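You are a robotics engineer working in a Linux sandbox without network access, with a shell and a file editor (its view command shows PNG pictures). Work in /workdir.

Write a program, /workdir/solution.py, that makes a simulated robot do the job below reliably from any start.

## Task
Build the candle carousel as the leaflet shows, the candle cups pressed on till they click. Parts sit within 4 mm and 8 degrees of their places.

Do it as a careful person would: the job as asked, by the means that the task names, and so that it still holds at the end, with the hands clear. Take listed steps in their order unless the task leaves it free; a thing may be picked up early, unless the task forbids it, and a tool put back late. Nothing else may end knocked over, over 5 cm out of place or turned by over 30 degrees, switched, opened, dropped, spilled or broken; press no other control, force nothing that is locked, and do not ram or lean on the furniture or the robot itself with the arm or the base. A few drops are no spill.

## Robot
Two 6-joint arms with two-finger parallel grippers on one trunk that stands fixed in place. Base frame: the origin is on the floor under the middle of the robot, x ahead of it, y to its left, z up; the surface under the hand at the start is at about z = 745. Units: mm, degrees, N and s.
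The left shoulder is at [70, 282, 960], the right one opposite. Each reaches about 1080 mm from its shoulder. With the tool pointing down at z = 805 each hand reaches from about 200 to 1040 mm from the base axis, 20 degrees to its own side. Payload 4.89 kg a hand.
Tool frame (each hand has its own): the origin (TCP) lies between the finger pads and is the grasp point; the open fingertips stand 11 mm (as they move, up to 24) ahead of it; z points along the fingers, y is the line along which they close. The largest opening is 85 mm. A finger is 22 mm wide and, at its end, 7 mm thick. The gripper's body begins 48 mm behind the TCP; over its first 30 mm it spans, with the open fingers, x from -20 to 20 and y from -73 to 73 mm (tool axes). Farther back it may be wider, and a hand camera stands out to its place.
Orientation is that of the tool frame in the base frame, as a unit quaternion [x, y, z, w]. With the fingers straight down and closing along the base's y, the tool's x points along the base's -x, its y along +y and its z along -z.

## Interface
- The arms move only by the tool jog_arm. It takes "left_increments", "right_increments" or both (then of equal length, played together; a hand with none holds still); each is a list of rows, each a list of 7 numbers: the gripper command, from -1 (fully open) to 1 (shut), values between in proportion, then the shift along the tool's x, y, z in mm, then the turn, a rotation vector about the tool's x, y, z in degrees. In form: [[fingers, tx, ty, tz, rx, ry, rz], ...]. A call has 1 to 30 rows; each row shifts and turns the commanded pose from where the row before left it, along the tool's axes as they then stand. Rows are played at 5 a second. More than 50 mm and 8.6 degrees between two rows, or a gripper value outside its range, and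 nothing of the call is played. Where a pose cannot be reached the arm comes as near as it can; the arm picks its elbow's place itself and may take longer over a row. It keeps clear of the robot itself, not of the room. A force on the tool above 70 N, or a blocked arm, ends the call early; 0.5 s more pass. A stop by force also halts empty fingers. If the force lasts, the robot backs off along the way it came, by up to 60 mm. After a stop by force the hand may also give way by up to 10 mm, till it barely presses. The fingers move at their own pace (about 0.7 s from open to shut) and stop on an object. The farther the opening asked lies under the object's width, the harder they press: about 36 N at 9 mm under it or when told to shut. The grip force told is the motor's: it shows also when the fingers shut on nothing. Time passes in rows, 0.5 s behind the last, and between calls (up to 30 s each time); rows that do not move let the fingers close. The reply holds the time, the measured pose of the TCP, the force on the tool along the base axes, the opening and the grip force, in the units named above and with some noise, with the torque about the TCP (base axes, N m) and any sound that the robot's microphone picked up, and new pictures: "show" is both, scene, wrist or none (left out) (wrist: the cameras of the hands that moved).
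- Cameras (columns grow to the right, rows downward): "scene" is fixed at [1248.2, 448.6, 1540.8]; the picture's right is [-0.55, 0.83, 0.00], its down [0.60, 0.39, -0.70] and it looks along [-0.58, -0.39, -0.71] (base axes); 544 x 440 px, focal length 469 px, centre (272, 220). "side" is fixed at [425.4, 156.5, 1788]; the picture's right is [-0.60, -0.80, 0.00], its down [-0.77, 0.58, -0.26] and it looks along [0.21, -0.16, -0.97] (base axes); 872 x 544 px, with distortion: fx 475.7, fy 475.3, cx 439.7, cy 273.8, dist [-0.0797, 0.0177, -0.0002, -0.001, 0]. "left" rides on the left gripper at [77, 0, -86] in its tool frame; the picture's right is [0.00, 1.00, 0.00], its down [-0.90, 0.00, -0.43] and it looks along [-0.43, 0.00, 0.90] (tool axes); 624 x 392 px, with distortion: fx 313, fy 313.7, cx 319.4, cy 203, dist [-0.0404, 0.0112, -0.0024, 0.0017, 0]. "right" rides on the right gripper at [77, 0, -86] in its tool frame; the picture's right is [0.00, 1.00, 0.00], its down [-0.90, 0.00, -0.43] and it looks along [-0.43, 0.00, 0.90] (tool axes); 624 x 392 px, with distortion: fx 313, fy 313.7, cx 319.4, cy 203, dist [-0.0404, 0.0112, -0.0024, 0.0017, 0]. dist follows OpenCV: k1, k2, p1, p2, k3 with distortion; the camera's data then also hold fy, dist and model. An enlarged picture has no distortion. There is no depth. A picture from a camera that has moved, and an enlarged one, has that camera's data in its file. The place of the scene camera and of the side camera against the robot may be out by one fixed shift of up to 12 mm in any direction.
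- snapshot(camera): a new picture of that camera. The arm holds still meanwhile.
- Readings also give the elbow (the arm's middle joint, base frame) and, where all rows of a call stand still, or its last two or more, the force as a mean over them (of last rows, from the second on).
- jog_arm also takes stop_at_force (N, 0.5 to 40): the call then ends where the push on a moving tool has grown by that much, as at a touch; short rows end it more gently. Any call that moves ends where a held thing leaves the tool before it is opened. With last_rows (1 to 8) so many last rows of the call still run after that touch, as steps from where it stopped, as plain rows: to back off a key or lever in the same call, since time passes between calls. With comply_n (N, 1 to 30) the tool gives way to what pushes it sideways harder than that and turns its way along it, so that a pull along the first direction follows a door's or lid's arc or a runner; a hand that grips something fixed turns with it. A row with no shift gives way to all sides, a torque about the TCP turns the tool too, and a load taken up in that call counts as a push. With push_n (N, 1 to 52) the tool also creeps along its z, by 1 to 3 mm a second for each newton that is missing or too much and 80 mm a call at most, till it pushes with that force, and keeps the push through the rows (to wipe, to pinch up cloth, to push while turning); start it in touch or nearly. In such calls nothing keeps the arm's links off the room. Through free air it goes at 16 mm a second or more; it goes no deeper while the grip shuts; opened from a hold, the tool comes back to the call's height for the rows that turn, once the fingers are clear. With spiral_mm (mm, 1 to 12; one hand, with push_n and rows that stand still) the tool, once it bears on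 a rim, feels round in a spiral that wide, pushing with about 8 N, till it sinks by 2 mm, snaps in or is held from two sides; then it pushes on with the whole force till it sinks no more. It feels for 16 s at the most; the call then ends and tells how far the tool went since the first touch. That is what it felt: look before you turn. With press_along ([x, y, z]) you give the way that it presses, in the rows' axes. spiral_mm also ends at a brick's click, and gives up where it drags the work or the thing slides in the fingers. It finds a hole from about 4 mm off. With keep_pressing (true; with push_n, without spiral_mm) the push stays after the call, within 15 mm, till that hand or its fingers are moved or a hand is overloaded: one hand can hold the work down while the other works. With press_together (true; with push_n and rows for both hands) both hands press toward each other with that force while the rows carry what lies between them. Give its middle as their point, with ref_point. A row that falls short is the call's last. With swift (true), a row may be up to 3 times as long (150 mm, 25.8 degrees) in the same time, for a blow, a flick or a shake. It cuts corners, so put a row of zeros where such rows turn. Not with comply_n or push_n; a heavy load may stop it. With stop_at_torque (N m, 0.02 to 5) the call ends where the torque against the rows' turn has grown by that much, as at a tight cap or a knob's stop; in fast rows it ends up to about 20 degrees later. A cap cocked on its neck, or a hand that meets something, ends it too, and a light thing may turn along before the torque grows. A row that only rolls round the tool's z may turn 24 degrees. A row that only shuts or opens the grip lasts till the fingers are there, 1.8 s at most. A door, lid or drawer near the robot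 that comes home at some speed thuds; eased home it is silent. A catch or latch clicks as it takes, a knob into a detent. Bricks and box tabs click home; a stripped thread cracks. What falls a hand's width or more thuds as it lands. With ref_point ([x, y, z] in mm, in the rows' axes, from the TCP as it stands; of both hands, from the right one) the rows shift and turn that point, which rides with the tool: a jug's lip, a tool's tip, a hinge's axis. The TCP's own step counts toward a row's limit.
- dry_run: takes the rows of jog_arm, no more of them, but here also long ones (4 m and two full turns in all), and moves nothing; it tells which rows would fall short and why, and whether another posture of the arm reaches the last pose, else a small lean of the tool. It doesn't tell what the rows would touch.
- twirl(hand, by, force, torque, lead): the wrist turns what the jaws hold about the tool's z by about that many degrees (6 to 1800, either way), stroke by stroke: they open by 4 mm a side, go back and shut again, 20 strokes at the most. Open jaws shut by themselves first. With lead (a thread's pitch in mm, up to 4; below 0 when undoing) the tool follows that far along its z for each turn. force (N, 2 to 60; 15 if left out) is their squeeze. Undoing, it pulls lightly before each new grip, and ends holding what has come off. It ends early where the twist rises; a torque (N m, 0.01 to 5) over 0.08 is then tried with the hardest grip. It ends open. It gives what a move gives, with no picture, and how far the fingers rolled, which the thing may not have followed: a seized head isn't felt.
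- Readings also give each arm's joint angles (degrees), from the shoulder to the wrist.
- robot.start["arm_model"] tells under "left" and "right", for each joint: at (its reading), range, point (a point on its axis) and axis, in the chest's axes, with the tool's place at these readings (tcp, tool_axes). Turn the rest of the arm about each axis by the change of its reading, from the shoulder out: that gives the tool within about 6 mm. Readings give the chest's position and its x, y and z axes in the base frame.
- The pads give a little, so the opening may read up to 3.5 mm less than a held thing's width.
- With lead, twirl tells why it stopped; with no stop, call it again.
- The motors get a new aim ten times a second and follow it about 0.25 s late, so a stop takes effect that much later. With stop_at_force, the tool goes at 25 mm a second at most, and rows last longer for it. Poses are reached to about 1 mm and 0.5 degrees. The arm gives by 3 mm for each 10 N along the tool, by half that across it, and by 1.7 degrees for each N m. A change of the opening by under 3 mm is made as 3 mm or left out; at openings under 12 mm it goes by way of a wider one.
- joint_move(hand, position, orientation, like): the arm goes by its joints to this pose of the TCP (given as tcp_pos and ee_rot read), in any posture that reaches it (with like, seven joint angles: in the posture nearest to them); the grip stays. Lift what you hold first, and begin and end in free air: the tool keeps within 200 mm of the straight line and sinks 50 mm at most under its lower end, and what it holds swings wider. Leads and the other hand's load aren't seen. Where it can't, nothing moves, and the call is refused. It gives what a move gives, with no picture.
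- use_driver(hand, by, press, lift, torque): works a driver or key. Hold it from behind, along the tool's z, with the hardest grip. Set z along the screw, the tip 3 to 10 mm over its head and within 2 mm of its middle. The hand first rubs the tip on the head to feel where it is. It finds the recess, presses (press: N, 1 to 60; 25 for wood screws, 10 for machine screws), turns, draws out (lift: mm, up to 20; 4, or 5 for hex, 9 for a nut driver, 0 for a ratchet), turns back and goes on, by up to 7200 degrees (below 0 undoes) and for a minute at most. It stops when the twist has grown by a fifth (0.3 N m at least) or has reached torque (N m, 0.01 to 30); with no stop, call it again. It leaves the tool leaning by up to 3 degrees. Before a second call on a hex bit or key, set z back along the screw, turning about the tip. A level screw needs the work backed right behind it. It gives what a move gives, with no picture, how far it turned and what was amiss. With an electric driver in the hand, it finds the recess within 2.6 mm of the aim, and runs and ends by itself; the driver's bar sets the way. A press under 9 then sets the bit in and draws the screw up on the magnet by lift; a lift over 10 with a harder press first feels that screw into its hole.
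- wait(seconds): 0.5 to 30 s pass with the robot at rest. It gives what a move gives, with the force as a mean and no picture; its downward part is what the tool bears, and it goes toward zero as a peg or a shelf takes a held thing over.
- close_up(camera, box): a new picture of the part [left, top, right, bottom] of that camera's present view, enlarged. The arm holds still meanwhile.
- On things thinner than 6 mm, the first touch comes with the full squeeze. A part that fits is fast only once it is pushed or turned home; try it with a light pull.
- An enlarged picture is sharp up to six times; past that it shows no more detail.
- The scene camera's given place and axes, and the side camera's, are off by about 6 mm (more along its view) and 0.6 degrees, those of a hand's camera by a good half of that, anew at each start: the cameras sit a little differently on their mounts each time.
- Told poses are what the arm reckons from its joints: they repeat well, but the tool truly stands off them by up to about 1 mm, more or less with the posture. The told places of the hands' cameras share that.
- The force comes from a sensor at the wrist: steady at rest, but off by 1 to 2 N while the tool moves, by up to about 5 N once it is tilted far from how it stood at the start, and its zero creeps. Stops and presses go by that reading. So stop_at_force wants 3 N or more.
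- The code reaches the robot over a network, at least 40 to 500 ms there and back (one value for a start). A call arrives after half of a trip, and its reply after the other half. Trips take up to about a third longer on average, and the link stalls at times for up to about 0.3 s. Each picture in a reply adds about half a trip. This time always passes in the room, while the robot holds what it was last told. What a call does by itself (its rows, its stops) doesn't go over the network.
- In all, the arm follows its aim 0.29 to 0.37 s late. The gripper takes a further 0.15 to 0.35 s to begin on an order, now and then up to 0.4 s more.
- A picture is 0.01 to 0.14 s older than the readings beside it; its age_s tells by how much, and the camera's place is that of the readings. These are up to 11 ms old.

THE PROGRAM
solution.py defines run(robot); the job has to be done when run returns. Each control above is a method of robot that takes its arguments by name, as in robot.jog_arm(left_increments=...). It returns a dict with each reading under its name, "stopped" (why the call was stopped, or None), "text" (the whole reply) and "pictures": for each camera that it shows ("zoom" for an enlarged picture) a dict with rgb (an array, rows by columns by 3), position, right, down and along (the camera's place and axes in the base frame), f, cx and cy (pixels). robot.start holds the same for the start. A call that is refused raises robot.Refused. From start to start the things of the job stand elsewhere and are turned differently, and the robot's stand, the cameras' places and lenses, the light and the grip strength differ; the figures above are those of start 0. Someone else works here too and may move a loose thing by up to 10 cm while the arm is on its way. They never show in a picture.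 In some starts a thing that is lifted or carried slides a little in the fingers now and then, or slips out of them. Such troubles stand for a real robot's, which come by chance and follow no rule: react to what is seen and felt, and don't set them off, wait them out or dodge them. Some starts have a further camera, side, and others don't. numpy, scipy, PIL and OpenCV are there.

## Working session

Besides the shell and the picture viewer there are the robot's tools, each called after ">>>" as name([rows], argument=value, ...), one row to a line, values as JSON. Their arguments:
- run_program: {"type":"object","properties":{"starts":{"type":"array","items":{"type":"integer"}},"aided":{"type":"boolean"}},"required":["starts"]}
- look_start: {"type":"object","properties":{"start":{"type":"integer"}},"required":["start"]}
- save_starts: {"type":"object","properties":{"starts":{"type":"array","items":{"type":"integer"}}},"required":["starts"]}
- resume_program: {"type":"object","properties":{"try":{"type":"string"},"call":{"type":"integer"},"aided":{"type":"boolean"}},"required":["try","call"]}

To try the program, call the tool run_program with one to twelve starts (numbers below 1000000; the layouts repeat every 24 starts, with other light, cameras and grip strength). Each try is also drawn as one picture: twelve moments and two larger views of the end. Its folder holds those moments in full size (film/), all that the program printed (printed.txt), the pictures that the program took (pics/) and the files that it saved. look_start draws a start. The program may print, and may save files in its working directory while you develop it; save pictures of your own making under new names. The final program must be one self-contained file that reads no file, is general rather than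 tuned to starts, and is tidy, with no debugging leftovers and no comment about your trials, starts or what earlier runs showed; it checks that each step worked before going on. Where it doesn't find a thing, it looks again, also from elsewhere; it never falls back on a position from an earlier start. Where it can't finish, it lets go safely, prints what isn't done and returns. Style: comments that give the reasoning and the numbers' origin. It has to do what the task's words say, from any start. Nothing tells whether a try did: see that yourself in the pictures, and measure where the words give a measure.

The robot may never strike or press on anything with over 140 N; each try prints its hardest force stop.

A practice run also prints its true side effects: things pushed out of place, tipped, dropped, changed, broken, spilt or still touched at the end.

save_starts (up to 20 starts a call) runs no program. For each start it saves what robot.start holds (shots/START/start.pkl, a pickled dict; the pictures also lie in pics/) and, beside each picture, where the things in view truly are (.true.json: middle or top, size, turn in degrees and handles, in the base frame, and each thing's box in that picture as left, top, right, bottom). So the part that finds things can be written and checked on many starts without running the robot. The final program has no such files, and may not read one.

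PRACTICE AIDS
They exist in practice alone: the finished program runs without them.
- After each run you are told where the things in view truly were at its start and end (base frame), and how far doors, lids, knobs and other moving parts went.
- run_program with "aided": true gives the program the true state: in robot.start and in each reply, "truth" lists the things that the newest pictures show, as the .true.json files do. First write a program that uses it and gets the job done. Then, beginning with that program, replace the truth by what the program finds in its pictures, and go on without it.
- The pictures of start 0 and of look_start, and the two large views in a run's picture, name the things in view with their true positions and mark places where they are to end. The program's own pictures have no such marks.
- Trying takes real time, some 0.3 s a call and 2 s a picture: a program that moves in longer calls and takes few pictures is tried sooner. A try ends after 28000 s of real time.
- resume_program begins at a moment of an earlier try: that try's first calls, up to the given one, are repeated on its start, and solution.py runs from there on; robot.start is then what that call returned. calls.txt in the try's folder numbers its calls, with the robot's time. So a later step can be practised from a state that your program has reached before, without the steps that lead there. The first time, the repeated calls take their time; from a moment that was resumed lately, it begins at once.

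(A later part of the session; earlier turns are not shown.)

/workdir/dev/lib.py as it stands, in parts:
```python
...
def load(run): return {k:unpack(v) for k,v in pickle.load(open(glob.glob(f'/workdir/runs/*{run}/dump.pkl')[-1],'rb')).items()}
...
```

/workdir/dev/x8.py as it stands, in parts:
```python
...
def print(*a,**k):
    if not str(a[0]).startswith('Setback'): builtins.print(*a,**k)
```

```bash
cd /workdir/dev; export OMP_NUM_THREADS=1 OPENBLAS_NUM_THREADS=1; cat > t52.py <<'E'
from dumps import *
out,start=pickle.load(open('/workdir/runs/028_start0/probe.pkl','rb'))
for h in ('left','right'):
    q=np.array([o[2][-1] for o in out if o[0]==h]);print(h,len(q),np.histogram2d(q[:,3],q[:,4],[[0,60,100,130,150,170,270],[0,25,35,45,135,145,155,180]])[0].astype(int))
    print(q[(np.abs(q[:,4]-90)>66)&(q[:,3]>140)].round())
E
python3 t52.py; grep -n "joint\|body" ../runs/027_start304/printed.txt | head; grep -h "out of reach" ../runs/021_start14/log.txt ../runs/021_start5/log.txt | cut -c1-200 | head -3; cat ../runs/027_start304/calls.txt | sed -n 410,416p
```

```text
left 450 [[ 2 11  3 26  3 10  2]
 [10 25 19 14 13 13  4]
 [ 7 12 10  5  7 20  9]
 [ 6 14  7  5  3  8  4]
 [ 3 15  7  8  3  8  3]
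 [12 25 19 45  8 18  4]]
[[ -26.   79.   62.  195.   19.   -1.]
 [ -27.   64.  105.  222.   22.  105.]
 [ -12.   35.   89.  145.   23.  109.]
 [  -4.   46.   91.  173.   19.   44.]
 [  28.   39.   84.  148.  161.  111.]
 [ -21.   62.   87.  185.   22.  141.]
 [  10.   56.   89.  167.  160.  159.]
 [  14.   50.  111.  201.  156. -142.]
 [ -16.   53.   77.  165.   20.   49.]
 [ -36.   33.  129.  176.   23.   17.]
 [ -11.   36.  116.  142.   21.  170.]
 [  -8.   57.   84.  177.   18.   12.]
 [   9.   53.   89.  177.   19.  -95.]
 [ -10.   52.   89.  185.   23.  -37.]
 [  26.   51.   96.  152.  156. -164.]
 [  -0.   23.  113.  160.   22.  -40.]
 [ -22.   64.  102.  224.   19.   64.]
 [ -22.   57.  125.  232.   24. -154.]
 [   8.   50.   79.  147.   21.   48.]
 [  23.   66.   61.  146.  158. -138.]
 [   4.   50.   70.  148.  156.  128.]
 [ -27.   28.  116.  157.   19.   48.]
 [  17.   54.   67.  161.  160.  141.]]
right 450 [[ 4  4 10 12  7 11  2]
 [ 8 15 16 13  8 17 11]
 [ 9 15  7  7  2 11  7]
 [ 5  9  5  7 15 13  9]
 [ 8 15 11 20  7 12  1]
 [ 5 26 13 33 14 21  5]]
[[ -38.   62.  128.  246.   21.  122.]
 [ -18.   45.   97.  150.   24.  -13.]
 [   3.   67.   56.  155.   20. -133.]
 [  16.   53.   85.  153.  156.  171.]
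 [ -18.   59.   77.  148.   22.   82.]
 [  12.   61.   71.  148.  161.  139.]
 [  32.   78.   26.  147.  160.   76.]
 [ -18.   39.   94.  150.   24.   62.]
 [  24.   61.   54.  147.  162.  -27.]
 [ -16.   51.   65.  140.   22.  -26.]
 [ -25.   60.   69.  155.   18.  -37.]
 [  -7.   45.   81.  171.   21.  -52.]
 [ -10.   70.   69.  189.   22. -126.]
 [  28.   60.  108.  210.  161.   10.]
 [  28.   62.   70.  183.  156. -112.]
 [  -7.   32.  111.  164.   18.  -23.]
 [  10.   53.   97.  193.  161.  149.]
 [  -7.   60.   68.  156.   19. -115.]
 [  18.   35.   98.  171.  156.  150.]
 [  43.   36.   89.  144.  157.  114.]
 [  34.   74.   46.  179.  157.   66.]
 [  -2.   49.   77.  169.   22.    4.]]
 1042  122      TEXT left hand out of reach, approached as far as the arm can: row 7 (row 7: joint 3 at its end (1 is at the should
 1047  122      TEXT left hand out of reach, approached as far as the arm can: row 4 (row 4: joint 3 at its end (1 is at the should
 1049  122      TEXT left hand out of reach, approached as far as the arm can: row 5 (row 5: joint 3 at its end (1 is at the should
410 786.6 s jog_arm
411 786.9 s close_up
412 793.4 s jog_arm
413 794.8 s jog_arm
414 795.9 s jog_arm
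415 800.8 s jog_arm
416 801.1 s close_up
```

View /workdir/runs/027_start304/film.png

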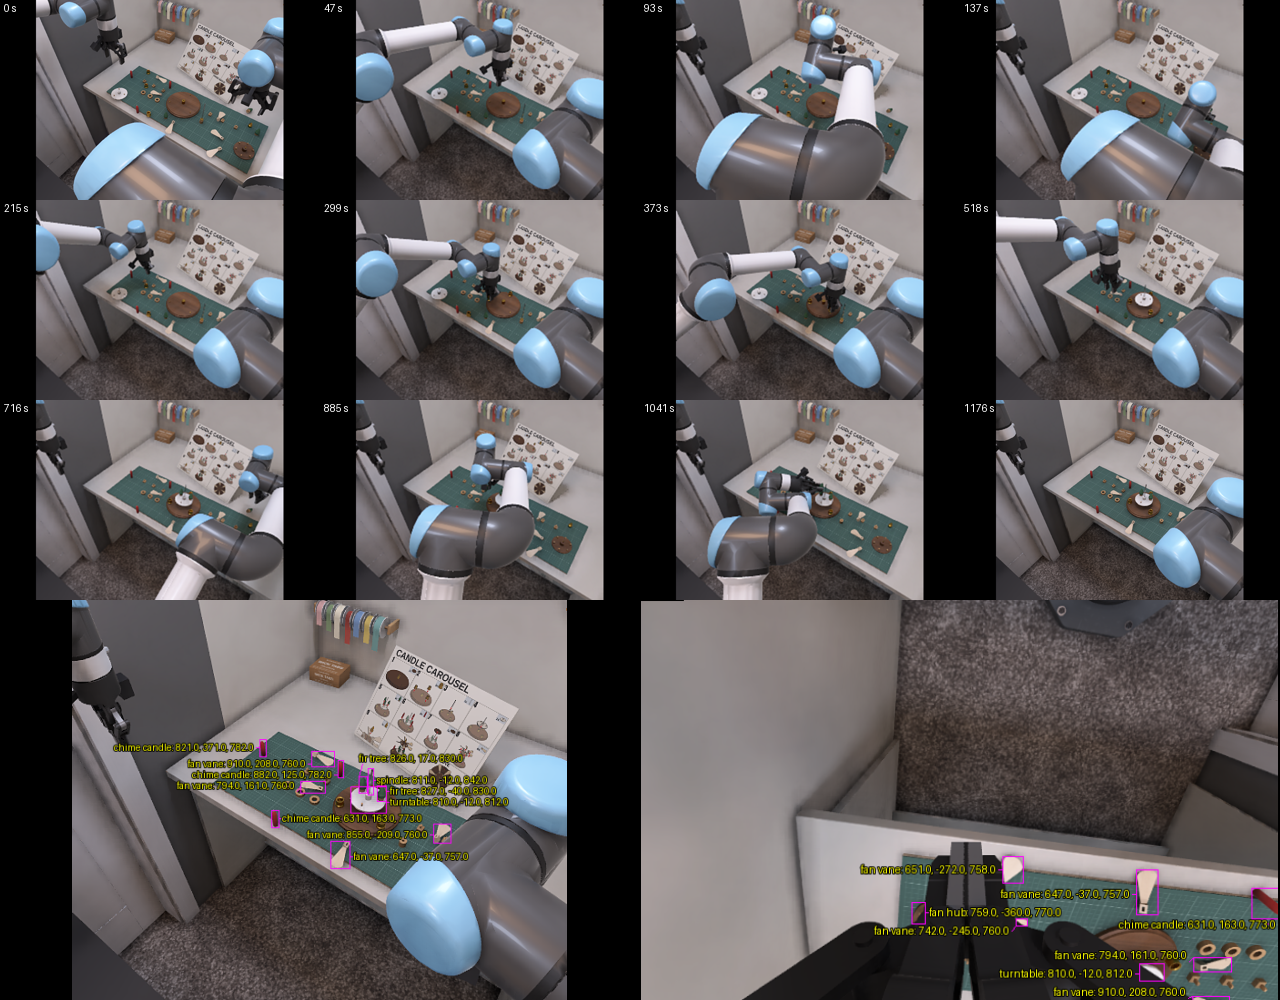

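```bash
cd /workdir; wc -l src/*.py; cat src/a_base.py src/b_shapes.py
```

```text
    96 src/a_base.py
   157 src/b_shapes.py
   109 src/c_parts.py
   182 src/d_vision.py
   239 src/e_arm.py
   257 src/f_room.py
   106 src/g_layout.py
   271 src/h_find.py
   347 src/i_plan.py
   336 src/j_bench.py
   344 src/k_job.py
  2444 total
import functools
import itertools

import cv2
import numpy as np
from numpy.linalg import inv
from scipy.spatial import ConvexHull
from scipy.spatial.transform import Rotation

X, Y, Z = np.eye(3)


# ---------------------------------------------------------------------------------------------
# Poses: 4 x 4 matrices, in mm. Angles are in degrees unless a comment says otherwise.
# ---------------------------------------------------------------------------------------------

def norm(v):
    return np.sqrt(np.sum(np.square(v), -1))


def unit(v):
    v = np.asarray(v, float)
    return v / np.maximum(norm(v), 1e-9)[..., None]


def pose(rot=np.eye(3), at=(0, 0, 0)):
    t = np.eye(4)
    t[:3, :3], t[:3, 3] = rot, at
    return t


def shift(v):
    return pose(at=v)


def turn(axis, angle):
    """The pose that turns about an axis through the origin."""
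    return pose(cv2.Rodrigues(unit(axis) * np.radians(angle))[0])


def move(t, points):
    return np.asarray(points, float) @ t[:3, :3].T + t[:3, 3]


def move_each(poses, points):
    """The points as each of a stack of poses moves them."""
    return points @ poses[:, :3, :3].transpose(0, 2, 1) + poses[:, None, :3, 3]


def turn_about(point, axis, angle):
    return shift(point) @ turn(axis, angle) @ shift(-np.asarray(point, float))


def rotvec(rot):
    """Rotation vector, in radians."""
    return Rotation.from_matrix(rot[..., :3, :3]).as_rotvec()


def angle_between(a, b):
    return np.degrees(np.arccos(np.clip(np.sum(unit(a) * unit(b), -1), -1, 1)))


def swing(a, b):
    """The smallest turn that takes direction a to direction b."""
    axis = np.cross(a, b)
    if norm(axis) < 1e-9:
        axis = np.cross(a, X if abs(unit(a)[0]) < 0.9 else Y)
    return turn(axis, angle_between(a, b))


def heading(v):
    return np.degrees(np.arctan2(v[..., 1], v[..., 0]))


def wrap(angle, period=360.0):
    return (angle + period / 2) % period - period / 2


def ring(radius, angle, z=0.0):
    a = np.radians(angle)
    return np.stack(np.broadcast_arrays(radius * np.cos(a), radius * np.sin(a), z), -1).astype(float)


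def skew(v):
    return np.cross(np.eye(3), v)


def nudged(t, step, pivot):
    """Pose t, shifted by step[:3] and turned by step[3:] (radians) about a pivot."""
    rot = cv2.Rodrigues(np.asarray(step[3:], float))[0]
    return pose(rot @ t[:3, :3], rot @ (t[:3, 3] - pivot) + pivot + step[:3])


def offset(t, ref, point=(0, 0, 0)):
    """How far pose t stands off ref: the shift of one of its points, then the turn in radians."""
    return np.r_[move(t, point) - move(ref, point), rotvec(t[:3, :3] @ ref[:3, :3].T)]


# ---------------------------------------------------------------------------------------------
# Shapes: what is needed of a rigid thing to find it in a picture and to keep clear of it.
# ---------------------------------------------------------------------------------------------

class Shape:
    """A union of convex solids.

    solids: for each, rows (outward normal, distance from the origin), with the name of its colour in coats.
    edges:  rows (point, tangent, the normals of the two faces that meet there, 1 if it is a crease,
            the radius if they are strips of one curved face). With no crease it shows only on the outline.
    skin:   rows (point, normal) spread over the surface, with the name of its colour in paint.
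    """

    def __init__(self, solids, coats, edges, skin, paint):
        self.solids, self.coats, self.edges, self.skin, self.paint = solids, np.array(coats), edges, skin, paint
        self.planes = np.vstack(solids)
        self.starts = np.cumsum([0] + [len(s) for s in solids[:-1]])
        self.points = np.vstack([edges[edges[:, 12] > 0, :3], skin[:, :3]])
        self.corners = self.points[ConvexHull(self.points).vertices]
        self.low, self.high = self.points.min(0), self.points.max(0)
        self.middle = (self.low + self.high) / 2
        self.radius = norm(self.corners - self.middle).max()

    def __add__(self, other):
        return Shape(self.solids + other.solids, np.r_[self.coats, other.coats], np.vstack([self.edges, other.edges]),
                     np.vstack([self.skin, other.skin]), np.r_[self.paint, other.paint])

    def placed(self, t):
        rot = t[:3, :3].T
        solids = [np.c_[s[:, :3] @ rot, s[:, 3] + s[:, :3] @ rot @ t[:3, 3]] for s in self.solids]
        e = self.edges
        edges = np.c_[move(t, e[:, :3]), e[:, 3:6] @ rot, e[:, 6:9] @ rot, e[:, 9:12] @ rot, e[:, 12:]]
        return Shape(solids, self.coats, edges, np.c_[move(t, self.skin[:, :3]), self.skin[:, 3:] @ rot], self.paint)

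    def distance(self, points):
        """Signed distance from the surface; never too large, a little too small off the corners."""
        heights = self.planes[:, :3] @ points.T - self.planes[:, 3:]
        return np.maximum.reduceat(heights, self.starts).min(0)

    def nearest(self, groups, cap):
        """For each group of points, the distance of the nearest one, or cap if that is less."""
        group, index = np.nonzero(np.all((groups > self.low - cap) & (groups < self.high + cap), -1))
        least = np.full(len(groups), float(cap))
        if len(group):
            np.minimum.at(least, group, self.distance(groups[group, index]))
        return least

    def hides(self, points, eye, grow=-0.3):
        """Which points have this shape between them and the eye.

        The first 2.5 mm of a ray don't count, so the rim of a bore shows although solids have no bores.
        """
        rays = eye - points
        heights = self.planes[:, :3] @ points.T - self.planes[:, 3:] - grow
        rates = self.planes[:, :3] @ unit(rays).T + 1e-12
        crossing = -heights / rates
        enter = np.maximum.reduceat(np.where(rates < 0, crossing, 2.5), self.starts)
        leave = np.minimum.reduceat(np.where(rates > 0, crossing, norm(rays)), self.starts)
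        return (leave > enter).any(0)

    def showing(self, eye):
        """The edges on the outline and the creases between faces turned to the eye.

        Gives their points, their tangents and weights: a crease counts half, as the light may hide it.
        """
        rays = eye - self.edges[:, :3]
        first = np.einsum("ij,ij->i", rays, self.edges[:, 6:9])
        second = np.einsum("ij,ij->i", rays, self.edges[:, 9:12])
        outline = first * second < 0
        keep = outline | (first > 0) & (self.edges[:, 12] > 0)
        e, first, second, outline = self.edges[keep], first[keep], second[keep], outline[keep]
        # On a curved face the outline runs where the normal is square to the ray, between two strips.
        between = np.where(outline, first / (first - second + 1e-12) - 0.5, 0) * e[:, 13]
        return e[:, :3] + between[:, None] * (e[:, 9:12] - e[:, 6:9]), e[:, 3:6], np.where(outline, 1.0, 0.5)


def along(a, b, step):
    """Points at most a step apart on the line from a to b."""
    n = int(np.ceil(norm(b - a) / step))
    return a + (np.arange(n)[:, None] + 0.5) / n * (b - a)


def edge_rows(points, tangent, first, second, crease, radius=0.0):
    return np.c_[np.hstack(np.broadcast_arrays(points, tangent, first, second)),
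                 np.tile([crease, radius], (len(points), 1))]


def lathe(colour, profile, step=1.5):
    """A turned piece. Its profile (radius, height) runs from the bottom, up the outside and in at the top."""
    profile = np.array(profile, float)
    normals = unit(np.diff(profile, axis=0)[:, ::-1] * [1, -1])
    solids, edges, skin = [], [], []

    def circle(radius, spacing, least):
        n = max(least, int(2 * np.pi * radius / spacing))
        return np.arange(n) * 360 / n

    for a, b, n in zip(profile, profile[1:], normals):
        if b[1] > a[1]:
            sides = ring(n[0], np.arange(0, 360, 15), n[1])
            solids.append(np.vstack([np.c_[sides, np.full(24, n @ a)], [0, 0, -1, -a[1]], [0, 0, 1, b[1]]]))
            az = np.arange(0, 360, 10)
            for r, z in along(a, b, step):
                edges.append(edge_rows(ring(r, az, z), ring(-n[1], az, n[0]),
                                       ring(n[0], az - 5, n[1]), ring(n[0], az + 5, n[1]), 0, r / n[0]))
        if b[1] >= a[1]:
            for r, z in along(a, b, 2 * step):
                az = circle(r, 2 * step, 8)
                skin.append(np.c_[ring(r, az, z), ring(n[0], az, n[1])])
    for (r, z), n1, n2 in zip(profile[1:], normals, normals[1:]):
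        az = circle(r, step, 16)
        edges.append(edge_rows(ring(r, az, z), ring(1, az + 90), ring(n1[0], az, n1[1]), ring(n2[0], az, n2[1]),
                               angle_between(n1, n2) > 30))
    skin = np.vstack(skin)
    return Shape(solids, [colour] * len(solids), np.vstack(edges), skin, np.full(len(skin), colour))


def hull(colour, points, step=1.5):
    """The convex piece that has these corners."""
    points = np.array(points, float)
    h = ConvexHull(points)
    edges, skin = [], []
    for i, (face, others) in enumerate(zip(h.simplices, h.neighbors)):
        normal = h.equations[i, :3]
        for k, j in enumerate(others):
            bend = angle_between(normal, h.equations[j, :3])
            a, b = points[np.delete(face, k)]
            if j > i and bend > 0.5:
                edges.append(edge_rows(along(a, b, step), unit(b - a), normal, h.equations[j, :3], bend > 30))
        a, b, c = points[face]
        n = int(np.ceil(norm(np.cross(b - a, c - a)) / (8 * step * step)))
        # Steps of these two irrational lengths spread any number of points evenly over a square.
        uv = (0.3 + np.arange(n)[:, None] * [0.7549, 0.5698]) % 1
        uv = np.where(uv.sum(1, keepdims=True) > 1, 1 - uv, uv)
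        skin.append(np.c_[a + uv @ [b - a, c - a], np.tile(normal, (n, 1))])
    skin = np.vstack(skin)
    planes = np.unique(np.round(h.equations * [1, 1, 1, -1], 5) + 0.0, axis=0)
    return Shape([planes], [colour], np.vstack(edges), skin, np.full(len(skin), colour))


def corners(*ranges):
    return list(itertools.product(*ranges))


def box(colour, xs, ys, zs, step=1.5):
    return hull(colour, corners(xs, ys, zs), step)


def join(shapes):
    return sum(shapes[1:], shapes[0])


def around(shape, radius, count):
    """Copies of a shape, evenly spaced on a circle; the first stands on the x axis."""
    return join([shape.placed(turn(Z, 360 * k / count) @ shift(radius * X)) for k in range(count)])
```

```bash
cd /workdir; cat src/e_arm.py src/f_room.py
```

```text
# ---------------------------------------------------------------------------------------------
# One arm with its gripper and camera.
# ---------------------------------------------------------------------------------------------

BALL = 60.0  # the radius of the balls that stand for the arm's links: that of the forearm's housings


class Kinematics:
    """One arm's joint angles for tool poses, in closed form, from the robot's own arm model.

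    The arm swings about an upright axis; shoulder, elbow and first wrist joint work in one
    upright plane; the last two wrist axes cross in the wrist's centre. Only the posture that the
    arm starts in (elbow up, wrist not flipped) is used.
    """

    def __init__(self, model, chest):
        joints = [0, 1, 3, 4, 5, 6]
        self.at = np.array(model["at"])[joints]
        self.limits = np.array(model["range"])[joints]
        p = move(chest, np.array(model["point"])[joints])
        a = np.array(model["axis"])[joints] @ chest[:3, :3].T
        tool = chest @ pose(np.array(model["tool_axes"]).T, model["tcp"])
        wrist = p[5] + np.dot(p[4] - p[5], a[5]) * a[5]
        self.shoulder = np.array([p[0, 0], p[0, 1], p[1, 2]])
        self.hand = norm(tool[:3, 3] - wrist)
        self.aside = np.dot(wrist - p[0], a[1])
        self.upper = norm(np.cross(p[2] - p[1], a[1]))
        self.fore = norm(np.cross(p[3] - p[2], a[1]))
        self.link = abs(np.dot(wrist - p[3], a[4]))
        self.signs = np.array([np.sign(a[0, 2]), 1, 1, 1, np.sign(np.dot(a[4], np.cross(a[1], Z))),
                               -np.sign(np.dot(a[5], tool[:3, 2]))])
        self.zero = np.zeros(6)
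        self.zero = self.at - self.solve(tool[None])[0][0]

    def solve(self, tools):
        """Joint angles (nan where out of reach) and the centres of balls that cover forearm and wrist."""
        z, x = tools[:, :3, 2], tools[:, :3, 0]
        wrist = tools[:, :3, 3] - self.hand * z
        v = wrist - self.shoulder
        v[norm(v[:, :2]) < 260] = np.nan  # Nearer than this, the arm has to swing too fast to follow.
        with np.errstate(invalid="ignore"):
            azimuth = heading(v) - np.degrees(np.arcsin(self.aside / norm(v[:, :2])))
            out, side = ring(1, azimuth), ring(1, azimuth + 90)
            link = unit(np.cross(z, side))
            joint = wrist - self.link * link
            r, h = np.sum((joint - self.shoulder) * out, 1), joint[:, 2] - self.shoulder[2]
            bend = np.arccos((r * r + h * h - self.upper ** 2 - self.fore ** 2) / (2 * self.upper * self.fore))
        lean = np.arctan2(r, h) - np.arctan2(self.fore * np.sin(bend), self.upper + self.fore * np.cos(bend))
        pitch = np.arctan2(link[:, 2], np.sum(link * out, 1))
        yaw = np.arcsin(np.clip(np.sum(z * side, 1), -1, 1))
        roll = np.arctan2(np.sum(np.cross(link, x) * z, 1), -np.sum(link * x, 1))
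        q = np.column_stack([azimuth, np.degrees([lean, bend, lean + bend + pitch, yaw, roll]).T])
        q = q * self.signs + self.zero
        q[:, 5] = wrap(q[:, 5])
        # The forearm runs 127 mm to one side of the wrist, and so 7 mm short of the shoulder's plane.
        outer = -np.sign(self.aside) * side
        elbow = self.shoulder + self.upper * (np.sin(lean)[:, None] * out + np.cos(lean)[:, None] * Z) - 7 * outer
        balls = [elbow + k * (joint + 127 * outer - elbow) for k in np.linspace(0, 1, 9)]
        balls += [joint + 65 * outer, joint, wrist - 50 * link, wrist]
        return q, np.stack(balls, 1)

    def usable(self, q):
        """Inside the joints' ranges, with the elbow not quite stretched and the wrist not folded."""
        with np.errstate(invalid="ignore"):
            return (np.all((q > self.limits[:, 0] + 3) & (q < self.limits[:, 1] - 3), 1) & (q[:, 2] > 12)
                    & (q[:, 3] > 5) & (np.abs(q[:, 4] - 90) < 72))

    def glide(self, a, b):
        """A straight move in small steps, without a. The last joint turns evenly, so it stays in its range."""
        first, last = self.solve(np.array([a, b]))[0][:, 5]
        turning = abs(last - first) + angle_between(a[:3, 2], b[:3, 2])
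        run = b[:3, 3] - a[:3, 3]
        count = int(np.ceil(max(norm(run) / 13, np.nan_to_num(turning) / 3.5, 1)))
        parts = np.arange(1, count + 1) / count
        path = np.array([pose((swing(a[:3, 2], a[:3, 2] + k * (b[:3, 2] - a[:3, 2])) @ a)[:3, :3], a[:3, 3] + k * run)
                         for k in parts])
        rolls = self.signs[5] * (self.solve(path)[0][:, 5] - first - parts * (last - first))
        return [t @ turn(Z, roll) for t, roll in zip(path, np.nan_to_num(rolls))]


DOWN = pose(np.diag([-1.0, 1.0, -1.0]))  # fingers down, the camera on the robot's side
# The hand camera in the tool's frame, as the robot's description gives it.
CAMERA = pose(np.column_stack([Y, np.cross(unit([-0.431, 0, 0.902]), Y), unit([-0.431, 0, 0.902])]), [77, 0, -86])


def between(a, b, step=40.0, angle=8.0):
    """The poses of a straight, evenly turning move from a to b, without a."""
    spin = rotvec(b[:3, :3] @ a[:3, :3].T)
    run = b[:3, 3] - a[:3, 3]
    n = int(max(1, np.ceil(norm(run) / step), np.ceil(np.degrees(norm(spin)) / angle)))
    return [pose(cv2.Rodrigues(spin * k / n)[0] @ a[:3, :3], a[:3, 3] + run * k / n) for k in range(1, n + 1)]


def thinned(start, path, stride):
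    """As few of a path's poses as keep each row within `stride` mm and 8.3 degrees (the robot allows 50 and 8.6)."""
    rows = [start]
    for here, ahead in zip(path, path[1:]):
        step = offset(ahead, rows[-1])
        if norm(step[:3]) > stride or np.degrees(norm(step[3:])) > 8.3:
            rows += between(rows[-1], here, stride, 8.3)
    return rows[1:] + between(rows[-1], path[-1], stride, 8.3)


def leaning(azimuth, tilt, yaw):
    """The tool pointing down, turned by `yaw` and then tipped by `tilt` toward a compass direction."""
    return turn(ring(1, azimuth - 90), tilt) @ turn(Z, yaw) @ DOWN


def zoom_box(camera, lens, points, margin=1.15):
    """The part of a camera's picture that holds these points; at least a sixth, which is still sharp."""
    q = move(inv(camera), points)
    uv = [lens["cx"], lens["cy"]] + lens["f"] * q[:, :2] / np.maximum(q[:, 2:], 1)
    size = np.array(lens["rgb"].shape[1::-1], float)
    low, high = np.clip(uv.min(0), 0, size), np.clip(uv.max(0), 0, size)
    half = size / 2 * np.clip(np.max(margin * (high - low) / size), 1 / 6, 1)
    middle = np.clip((low + high) / 2, half, size - half)
    return [int(round(v)) for v in (*(middle - half), *(middle + half))]


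class Setback(Exception):
    """Something went otherwise than planned. near: where a part may have gone astray."""

    def __init__(self, text, near=None):
        super().__init__(text)
        self.near = near


class Arm:
    def __init__(self, robot, name):
        self.robot, self.name = robot, name
        start = robot.start
        chest = pose(np.array(start["chest axes"]).T, start["chest position"])
        self.kin = Kinematics(start["arm_model"][name], chest)
        self.lens = start["pictures"][name]
        self.mount = np.eye(4)  # how the camera truly sits, against how it is told to
        self.bias = np.zeros(3)  # added to this arm's told places, so that both arms agree on where things are
        self.tint = np.zeros(3)
        self.read(start)
        self.aim, self.doubt = self.at, np.ones(2)
        self.asked = self.opening
        self.held = None  # the thing in the fingers, and its pose in the tool's frame
        self.grasp = None  # the grasp that it was taken with
        self.narrowest = 0.0  # Shut farther than this, the fingers no longer have that grasp.
        self.out = False  # whether this is the arm at work
        self.berth = 0.0  # further room to leave round the links, once they have met something
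        self.way_out = None  # while the hand is in among things: the pose in free air that it can go straight to

    def read(self, reply):
        def value(key):
            return np.array(reply[f"{self.name}_{key}"], float)
        self.at = pose(Rotation.from_quat(value("ee_rot")).as_matrix(), value("tcp_pos") + self.bias)
        self.force = value("force")
        self.opening = float(value("grip_width"))
        self.stopped = reply.get("stopped")
        self.text = reply.get("text", "")

    def jog(self, path, opening=None, **options):
        """Plays a list of tool poses, one to a row. Tells whether the tool got to the end."""
        if opening is not None:
            self.asked = opening
        grip = float(np.clip(1 - self.asked / 42.5, -1, 1))
        for first in range(0, len(path), 30):
            poses = [self.aim, *path[first:first + 30]]
            steps = [inv(a) @ b for a, b in zip(poses, poses[1:])]
            rows = [[grip, *s[:3, 3].tolist(), *np.degrees(rotvec(s)).tolist()] for s in steps]
            self.read(self.robot.jog_arm(**{f"{self.name}_increments": rows}, **options))
            self.track(poses[0], poses[-1])
            if self.held and ("left the tool" in self.text or self.opening < self.narrowest):
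                self.slipped()
            if self.stopped and "blocked" in self.text:
                self.berth += 10
                raise Setback(f"the {self.name} arm has met something")
            if self.stopped or norm(offset(self.at, poses[-1])[:3]) > 8:
                return False
        return True

    def slipped(self):
        """Finds out whether the load has gone, or has only twisted in the fingers and needs a new grasp."""
        held, self.held = self.held, None
        self.grip(0)
        if self.opening < 1:
            raise Setback(f"a {held[0].kind} has slipped out of the fingers", self.at[:3, 3])
        self.held, self.narrowest, held[0].regrasp = held, 1.0, True
        raise Setback(f"a {held[0].kind} has twisted in the fingers")

    def track(self, begun, sent):
        """Keeps the pose that the robot is commanded to, from which the next rows count.

        The arm settles up to 0.5 mm and 0.25 degrees off that pose, so each reading is only
        averaged in. After a touch the robot keeps to the rows' line; after any other stop it starts
        anew from the measured pose.
        """
        run = sent[:3, 3] - begun[:3, 3]
        if self.stopped and "row's line" in self.text:
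            sent = shift(np.dot(self.at[:3, 3] - sent[:3, 3], unit(run)) * unit(run)) @ sent
            self.doubt[1] += np.degrees(norm(offset(sent, begun)[3:])) ** 2  # The turn was cut short too.
        elif self.stopped or "out of reach" in self.text:
            self.aim, self.doubt = self.at, np.array([0.3, 0.3])
            return
        # Variances in units of a reading's own. A doubt about the axes grows into one about the place.
        self.doubt += [0.05 + self.doubt[1] * (norm(run) / 100) ** 2, 0.02]
        gain = self.doubt / (self.doubt + 1)
        self.aim, self.doubt = nudged(sent, offset(self.at, sent) * np.repeat(gain, 3), sent[:3, 3]), gain

    def go(self, goal, step=40.0, **options):
        return self.jog(between(self.aim, goal, step), **options)

    def creep(self, goal, force=8.0, step=5.0):
        """A slow move that ends at a touch. Tells whether the tool got to the goal."""
        return self.go(goal, step, stop_at_force=force)

    def withdraw(self):
        """Leaves a tight place the way that was found to be free."""
        goal, self.way_out = self.way_out, None
        if goal is not None and not (self.creep(goal, 15) or self.creep(goal, 25)):
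            self.way_out = goal
            raise Setback("the hand is caught on its way out")

    def grip(self, opening):
        """Opens or shuts the fingers and waits for them."""
        self.jog([self.aim] * 3, opening)

    def camera(self, tool):
        return tool @ CAMERA @ self.mount

    def look(self, points=None):
        """A picture of these points, or of all that the camera sees."""
        width, height = self.lens["rgb"].shape[1::-1]
        area = [0, 0, width, height] if points is None else zoom_box(self.camera(self.at), self.lens, points)
        picture = self.robot.close_up(camera=self.name, box=area)["pictures"]["zoom"]
        view = View({**picture, "position": picture["position"] + self.bias}, self.mount)
        view.tool = view.told @ inv(CAMERA)  # told with more digits than the tool's own reading
        view.tint = self.tint
        view.blockers = [(fingers(round(self.opening)), view.tool)]
        if self.held:
            view.blockers.append((self.held[0].shape, view.tool @ self.held[1]))
        return view


# ---------------------------------------------------------------------------------------------
# What is where, and how an arm gets about between it.
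# ---------------------------------------------------------------------------------------------

MARGIN = 10.0  # free space round the hand on its travels; it cuts corners a little
TIGHTEST = 1.5  # the least gap on slow moves: places are known to about 1 mm
GROUND_GRACE = 1.5  # A fingertip that brushes the mat upsets nothing, so gaps to the ground count as this much wider.


class Thing:
    """A part or a fixture. A part in the carousel has a parent, and rides with it."""

    def __init__(self, kind, shape, t):
        self.kind, self.shape, self.pose = kind, shape, t
        self.parent = self.seat = None
        self.tries = 0
        self.regrasp = False  # whether, once in a hand, it is to be put down again for a better grasp

    @property
    def centre(self):
        return move(self.pose, self.shape.middle)

    def outline(self, margin=0.0):
        """A few points round the thing, for a camera to aim at."""
        points = self.shape.corners[::len(self.shape.corners) // 40 + 1]
        return move(self.pose, points + margin * unit(points - self.shape.middle))

    def touches(self, other):
        return self.shape.nearest(move(inv(self.pose) @ other.pose, other.shape.points)[None], 2)[0] < 2

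    def rides_on(self, other):
        return self.parent is not None and (self.parent is other or self.parent.rides_on(other))


class Room:
    def __init__(self, arms, mat):
        self.arms = arms
        self.base = Thing("base", BASE, mat @ BASE_ON_MAT)
        self.parts = [self.base]  # and the parts that are known, but for one in a hand
        self.ghosts = []  # parts that were not found where they had been
        # Until they have been looked at, the leaflet may be anywhere behind the mat, and the 140 mm spindle anywhere.
        self.leaflet = box("white", (160, 600), (-500, 500), (-10, 330), 100).placed(mat)
        self.clutter = 160.0
        self.lay_out(mat)

    def lay_out(self, mat):
        self.mat = mat
        self.fixtures = [Thing("fixture", shape, mat @ t) for shape, t in FIXTURES]
        self.ground = (MAT + TABLE).placed(mat)
        self.walls = WALLS.placed(mat)

    def things(self, *but):
        return [thing for thing in self.fixtures + self.parts if thing not in but]

    def blockers(self, *but):
        return [(thing.shape, thing.pose) for thing in self.things(*but)]

    def strike(self, part):
        """Takes a part as missing. It may only have been overlooked, so travel still goes round its place."""
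        self.parts.remove(part)
        self.ghosts.append(part)

    def set_pose(self, thing, t):
        change = t @ inv(thing.pose)
        for other in self.parts:
            if other is thing or other.rides_on(thing):
                other.pose = change @ other.pose

    def floor(self, points):
        """The height of the base, the mat or the table under each point."""
        local = move(inv(self.mat), points)
        on_mat = np.all(np.abs(local[..., :2]) <= MAT.high[:2], -1)
        return self.mat[2, 3] - MAT_THICKNESS * ~on_mat + BASE_TOP * (self.from_axis(points) < 86)

    def from_edge(self, points):
        """How far these points lie behind the table's front edge."""
        return move(inv(self.mat), points)[..., 0] - TABLE.low[0]

    def from_axis(self, points):
        """How far these points lie from the carousel's axis."""
        return norm((points - self.base.centre)[..., :2])

    def exposure(self, points):
        """From 0 to about 1, the harm of a fall from these points: off the table, or into the carousel."""
        scatter = 90 + 0.5 * (points[..., 2] - self.mat[2, 3])
        return (np.maximum(1 - self.from_edge(points) / scatter, 0)
                + 0.35 * np.clip((150 - self.from_axis(points)) / 60, 0, 1))

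    def elbow_room(self, arm, tools):
        """Quick test of many tool poses: the free space between the arm's links and walls, table and leaflet."""
        q, balls = arm.kin.solve(tools)
        good = arm.kin.usable(q)
        gaps = np.full(len(tools), -99.0)
        found = [shape.nearest(balls[good], 2 * BALL) for shape in (self.walls, self.ground, self.leaflet)]
        gaps[good] = np.min(found, 0) - BALL - arm.berth
        return gaps

    def above_clutter(self, tools, opening, held=None):
        """Whether hand and load pass over any loose part, even one that has been moved since it was seen."""
        points = gripper(round(opening)).corners
        if held:
            points = np.vstack([points, move(held[1], held[0].shape.corners)])
        return (points @ tools[:, 2, :3].T + tools[:, 2, 3]).min(0) >= self.mat[2, 3] + self.clutter

    def gaps(self, arm, tools, opening, held=None, things=None, touching=()):
        """The free space round arm, hand and load at each tool pose, up to 15 mm; -99 if out of reach.

        things: what to keep clear of, if not all. The load may touch the ground and those in `touching`.
        """
        cap = 15.0
        gaps = self.elbow_room(arm, tools)
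        good = gaps > -99
        if not good.any():
            return gaps
        tools = tools[good]
        hand = gripper(round(opening))
        outline = move_each(tools, np.vstack([hand.points[::3], hand.corners]))
        balls = arm.kin.solve(tools)[1]
        found = [gaps[good], self.ground.nearest(outline, cap) + GROUND_GRACE]
        found += [shape.nearest(outline, cap) for shape in (self.walls, self.leaflet)]
        if held:
            found.append(self.leaflet.nearest(move_each(tools @ held[1], held[0].shape.corners), cap) + MARGIN / 2)
        for other in self.arms:
            if other is not arm and not other.out:  # One that is out will have drawn back by then.
                theirs = np.vstack([other.kin.solve(other.at[None])[1][0], move(other.at, hand.corners)])
                mine = np.concatenate([balls, move_each(tools, hand.corners)], 1)
                found.append(norm(mine[:, :, None] - theirs).min((1, 2)) - 2 * BALL - MARGIN)
        back = inv(tools)
        for thing in self.things() + self.ghosts if things is None else things:
            size, centre = thing.shape.radius + cap, thing.centre
            if norm(balls - centre).min() < size + BALL:
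                found.append(thing.shape.nearest(move(inv(thing.pose), balls), cap + BALL) - BALL)
            bodies = [(hand, back)]
            if held and thing not in touching:
                bodies.append((held[0].shape, inv(held[1]) @ back))
            for body, frames in bodies:
                near = body.nearest(move_each(frames, centre[None]), size) < size
                if near.any():
                    found.append(np.full(len(tools), cap))
                    found[-1][near] = body.nearest(move_each(frames[near] @ thing.pose, thing.shape.points), cap)
        gaps[good] = np.min(found, 0)
        return gaps

    def shaft(self, arm, tool, way, opening, things, held=None, touching=(), least=TIGHTEST):
        """The straight move from a tool pose into free air, and the tightest gap on it (-99 if under `least`)."""
        moves = np.r_[0, 3, 6, np.arange(10, 220, 10)][:, None] * way
        tools = np.array([shift(m) @ tool for m in moves])
        high = self.above_clutter(tools, opening, held)
        tightest, further = np.inf, [*touching, *self.ghosts]  # Only the end has to be clear of these too.
        for first, last in ((0, 4), (4, 11), (11, 17), (17, len(moves))):
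            for k, gap in enumerate(self.gaps(arm, tools[first:last], opening, held, things, touching), first):
                tightest = min(tightest, gap)
                if tightest < least:
                    return moves[k], -99.0
                if high[k] and gap >= MARGIN and self.gaps(arm, tools[k:k + 1], opening, held, further)[0] >= MARGIN:
                    return moves[k], tightest
        return moves[-1], -99.0

    def free_leg(self, arm, a, b):
        """Rows for a straight move through free air, or None. Near a low or tight end, the way may be so too."""
        path = np.array([a, *arm.kin.glide(a, b)])
        low = ~self.above_clutter(path, arm.opening, arm.held)
        if np.any(low & (norm(path[:, :2, 3] - a[:2, 3]) > 30) & (norm(path[:, :2, 3] - b[:2, 3]) > 30)):
            return None
        for measure in (lambda: self.elbow_room(arm, path), lambda: self.gaps(arm, path, arm.opening, arm.held)):
            gaps = measure()
            rising, sinking = (np.cumprod(g < MARGIN - 1).astype(bool) & (g >= max(g[0], -20) - 1)
                               for g in (gaps, gaps[::-1]))
            if not np.all(((gaps >= MARGIN - 1) | rising | sinking[::-1])[2:]):
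                return None
        return thinned(a, list(path[1:]), 30 if arm.held else 45)

    def route(self, arm, goal):
        """Rows that take the tool through free air to the goal, as directly as may be; None if there is no way.

        A detour has a corner near each end: higher up, drawn toward the shoulder, or farther from the walls.
        """
        def detours(t):
            back = unit((arm.kin.shoulder - t[:3, 3]) * [1, 1, 0])
            inward = -self.mat[:3, 1] * np.sign(move(inv(self.mat), t[:3, 3])[1])
            lifts = max(arm.aim[2, 3], goal[2, 3]) - t[2, 3] + np.array([0, 30, 70, 120, 180, 260])
            moves = np.array(corners([0, *lifts], (0, 60, 200), (0, 60, 140))) @ [Z, back, inward]
            vias = np.array([shift(m) @ t for m in np.unique(moves, axis=0)])
            vias = vias[self.above_clutter(vias, arm.opening, arm.held) & (self.elbow_room(arm, vias) > MARGIN)]
            return vias[self.gaps(arm, vias, arm.opening, arm.held) >= MARGIN]

        if self.gaps(arm, goal[None], arm.opening, arm.held)[0] < 0:
            return None
        direct = self.free_leg(arm, arm.aim, goal)
        if direct:
            return direct
        firsts, lasts = detours(arm.aim), detours(goal)
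        a, b = firsts[:, None, :3, 3], lasts[None, :, :3, 3]
        lengths = norm(a - arm.aim[:3, 3]) + norm(b - a) + norm(goal[:3, 3] - b)
        if arm.held:
            lengths += 300 * (self.exposure(a) + self.exposure(b))
        first_leg = functools.lru_cache(None)(lambda i: self.free_leg(arm, arm.aim, firsts[i]))
        last_leg = functools.lru_cache(None)(lambda k: self.free_leg(arm, lasts[k], goal))
        for _ in range(150):
            if not np.isfinite(lengths).any():
                break
            i, k = np.unravel_index(lengths.argmin(), lengths.shape)
            if not first_leg(i):
                lengths[i] = np.inf
            elif not last_leg(k):
                lengths[:, k] = np.inf
            elif middle := self.free_leg(arm, firsts[i], lasts[k]):
                return first_leg(i) + middle + last_leg(k)
            else:  # Ways close to a blocked one are likely to be blocked too.
                lengths += 50 * (norm(a - a[i]) < 50) + 50 * (norm(b - b[:, k]) < 50)
                lengths[i, k] = np.inf
        return None

    def outlooks(self, arm, points, turns, count, but=(), distances=(150, 190, 240, 300, 380)):
        """Up to `count` tool poses from which the hand camera sees these points well, from different sides.

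        turns: the tool's orientations to choose from, the favourite first.
        but: the things that the points belong to.
        """
        centre = (points.min(0) + points.max(0)) / 2
        lens, camera = arm.lens, CAMERA @ arm.mount
        rays = unit(corners(np.linspace(-0.6, 0.6, 5), np.linspace(-0.45, 0.45, 5), [1]))
        spots = move(camera, np.concatenate([d * rays for d in distances]))
        tools = np.array([pose(r[:3, :3], centre - r[:3, :3] @ spot) for r in turns for spot in spots])
        merit = -np.repeat(np.minimum(np.arange(len(turns)), 1) * 0.5, len(spots))
        if arm.held:
            merit -= 2.5 * self.exposure(tools[:, :3, 3])
        good = self.above_clutter(tools, arm.opening, arm.held) & (self.elbow_room(arm, tools) > MARGIN)
        tools, merit = tools[good], merit[good]
        if not len(tools):
            return []
        local = move_each(inv(tools), points).reshape(-1, 3)
        q = move(inv(camera), local)
        seen = np.all(np.abs(q[:, :2]) < q[:, 2:] * np.array(lens["rgb"].shape[1::-1]) * 0.46 / lens["f"], 1)
        load = [(arm.held[0].shape, arm.held[1])] if arm.held else []
        for shape, t in [(fingers(round(arm.opening)), np.eye(4)), *load]:
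            seen[seen] = ~shape.hides(move(inv(t), local[seen]), move(inv(t), camera[:3, 3]), 2)
        eyes = (tools @ camera)[:, :3, 3]
        seen = seen.reshape(len(tools), -1)
        merit += 2 * seen.mean(1) - norm(eyes - centre) / 400
        merit[seen.mean(1) < 0.4] = -np.inf
        chosen, checked, blockers = [], np.zeros(len(tools), bool), self.blockers(*but)
        while len(chosen) < count and np.isfinite(merit).any():
            angles = [angle_between(eyes - centre, eyes[k] - centre) for k in chosen]
            apart = np.min([np.full(len(eyes), 35.0), *angles], 0)
            merit[apart < 10] = -np.inf
            order = [k for k in np.argsort(-merit - apart / 35) if np.isfinite(merit[k])]
            if order and checked[order[0]]:
                chosen.append(order[0])
                continue
            some = [k for k in order if not checked[k]][:8]  # The slow tests are run on the best few alone.
            checked[some] = True
            for k, gap in zip(some, self.gaps(arm, tools[some], arm.opening, arm.held)):
                merit[k] -= np.inf if gap < MARGIN else 2 * np.mean(seen[k] & hidden(points, eyes[k], blockers))
        return [tools[k] for k in chosen]
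```

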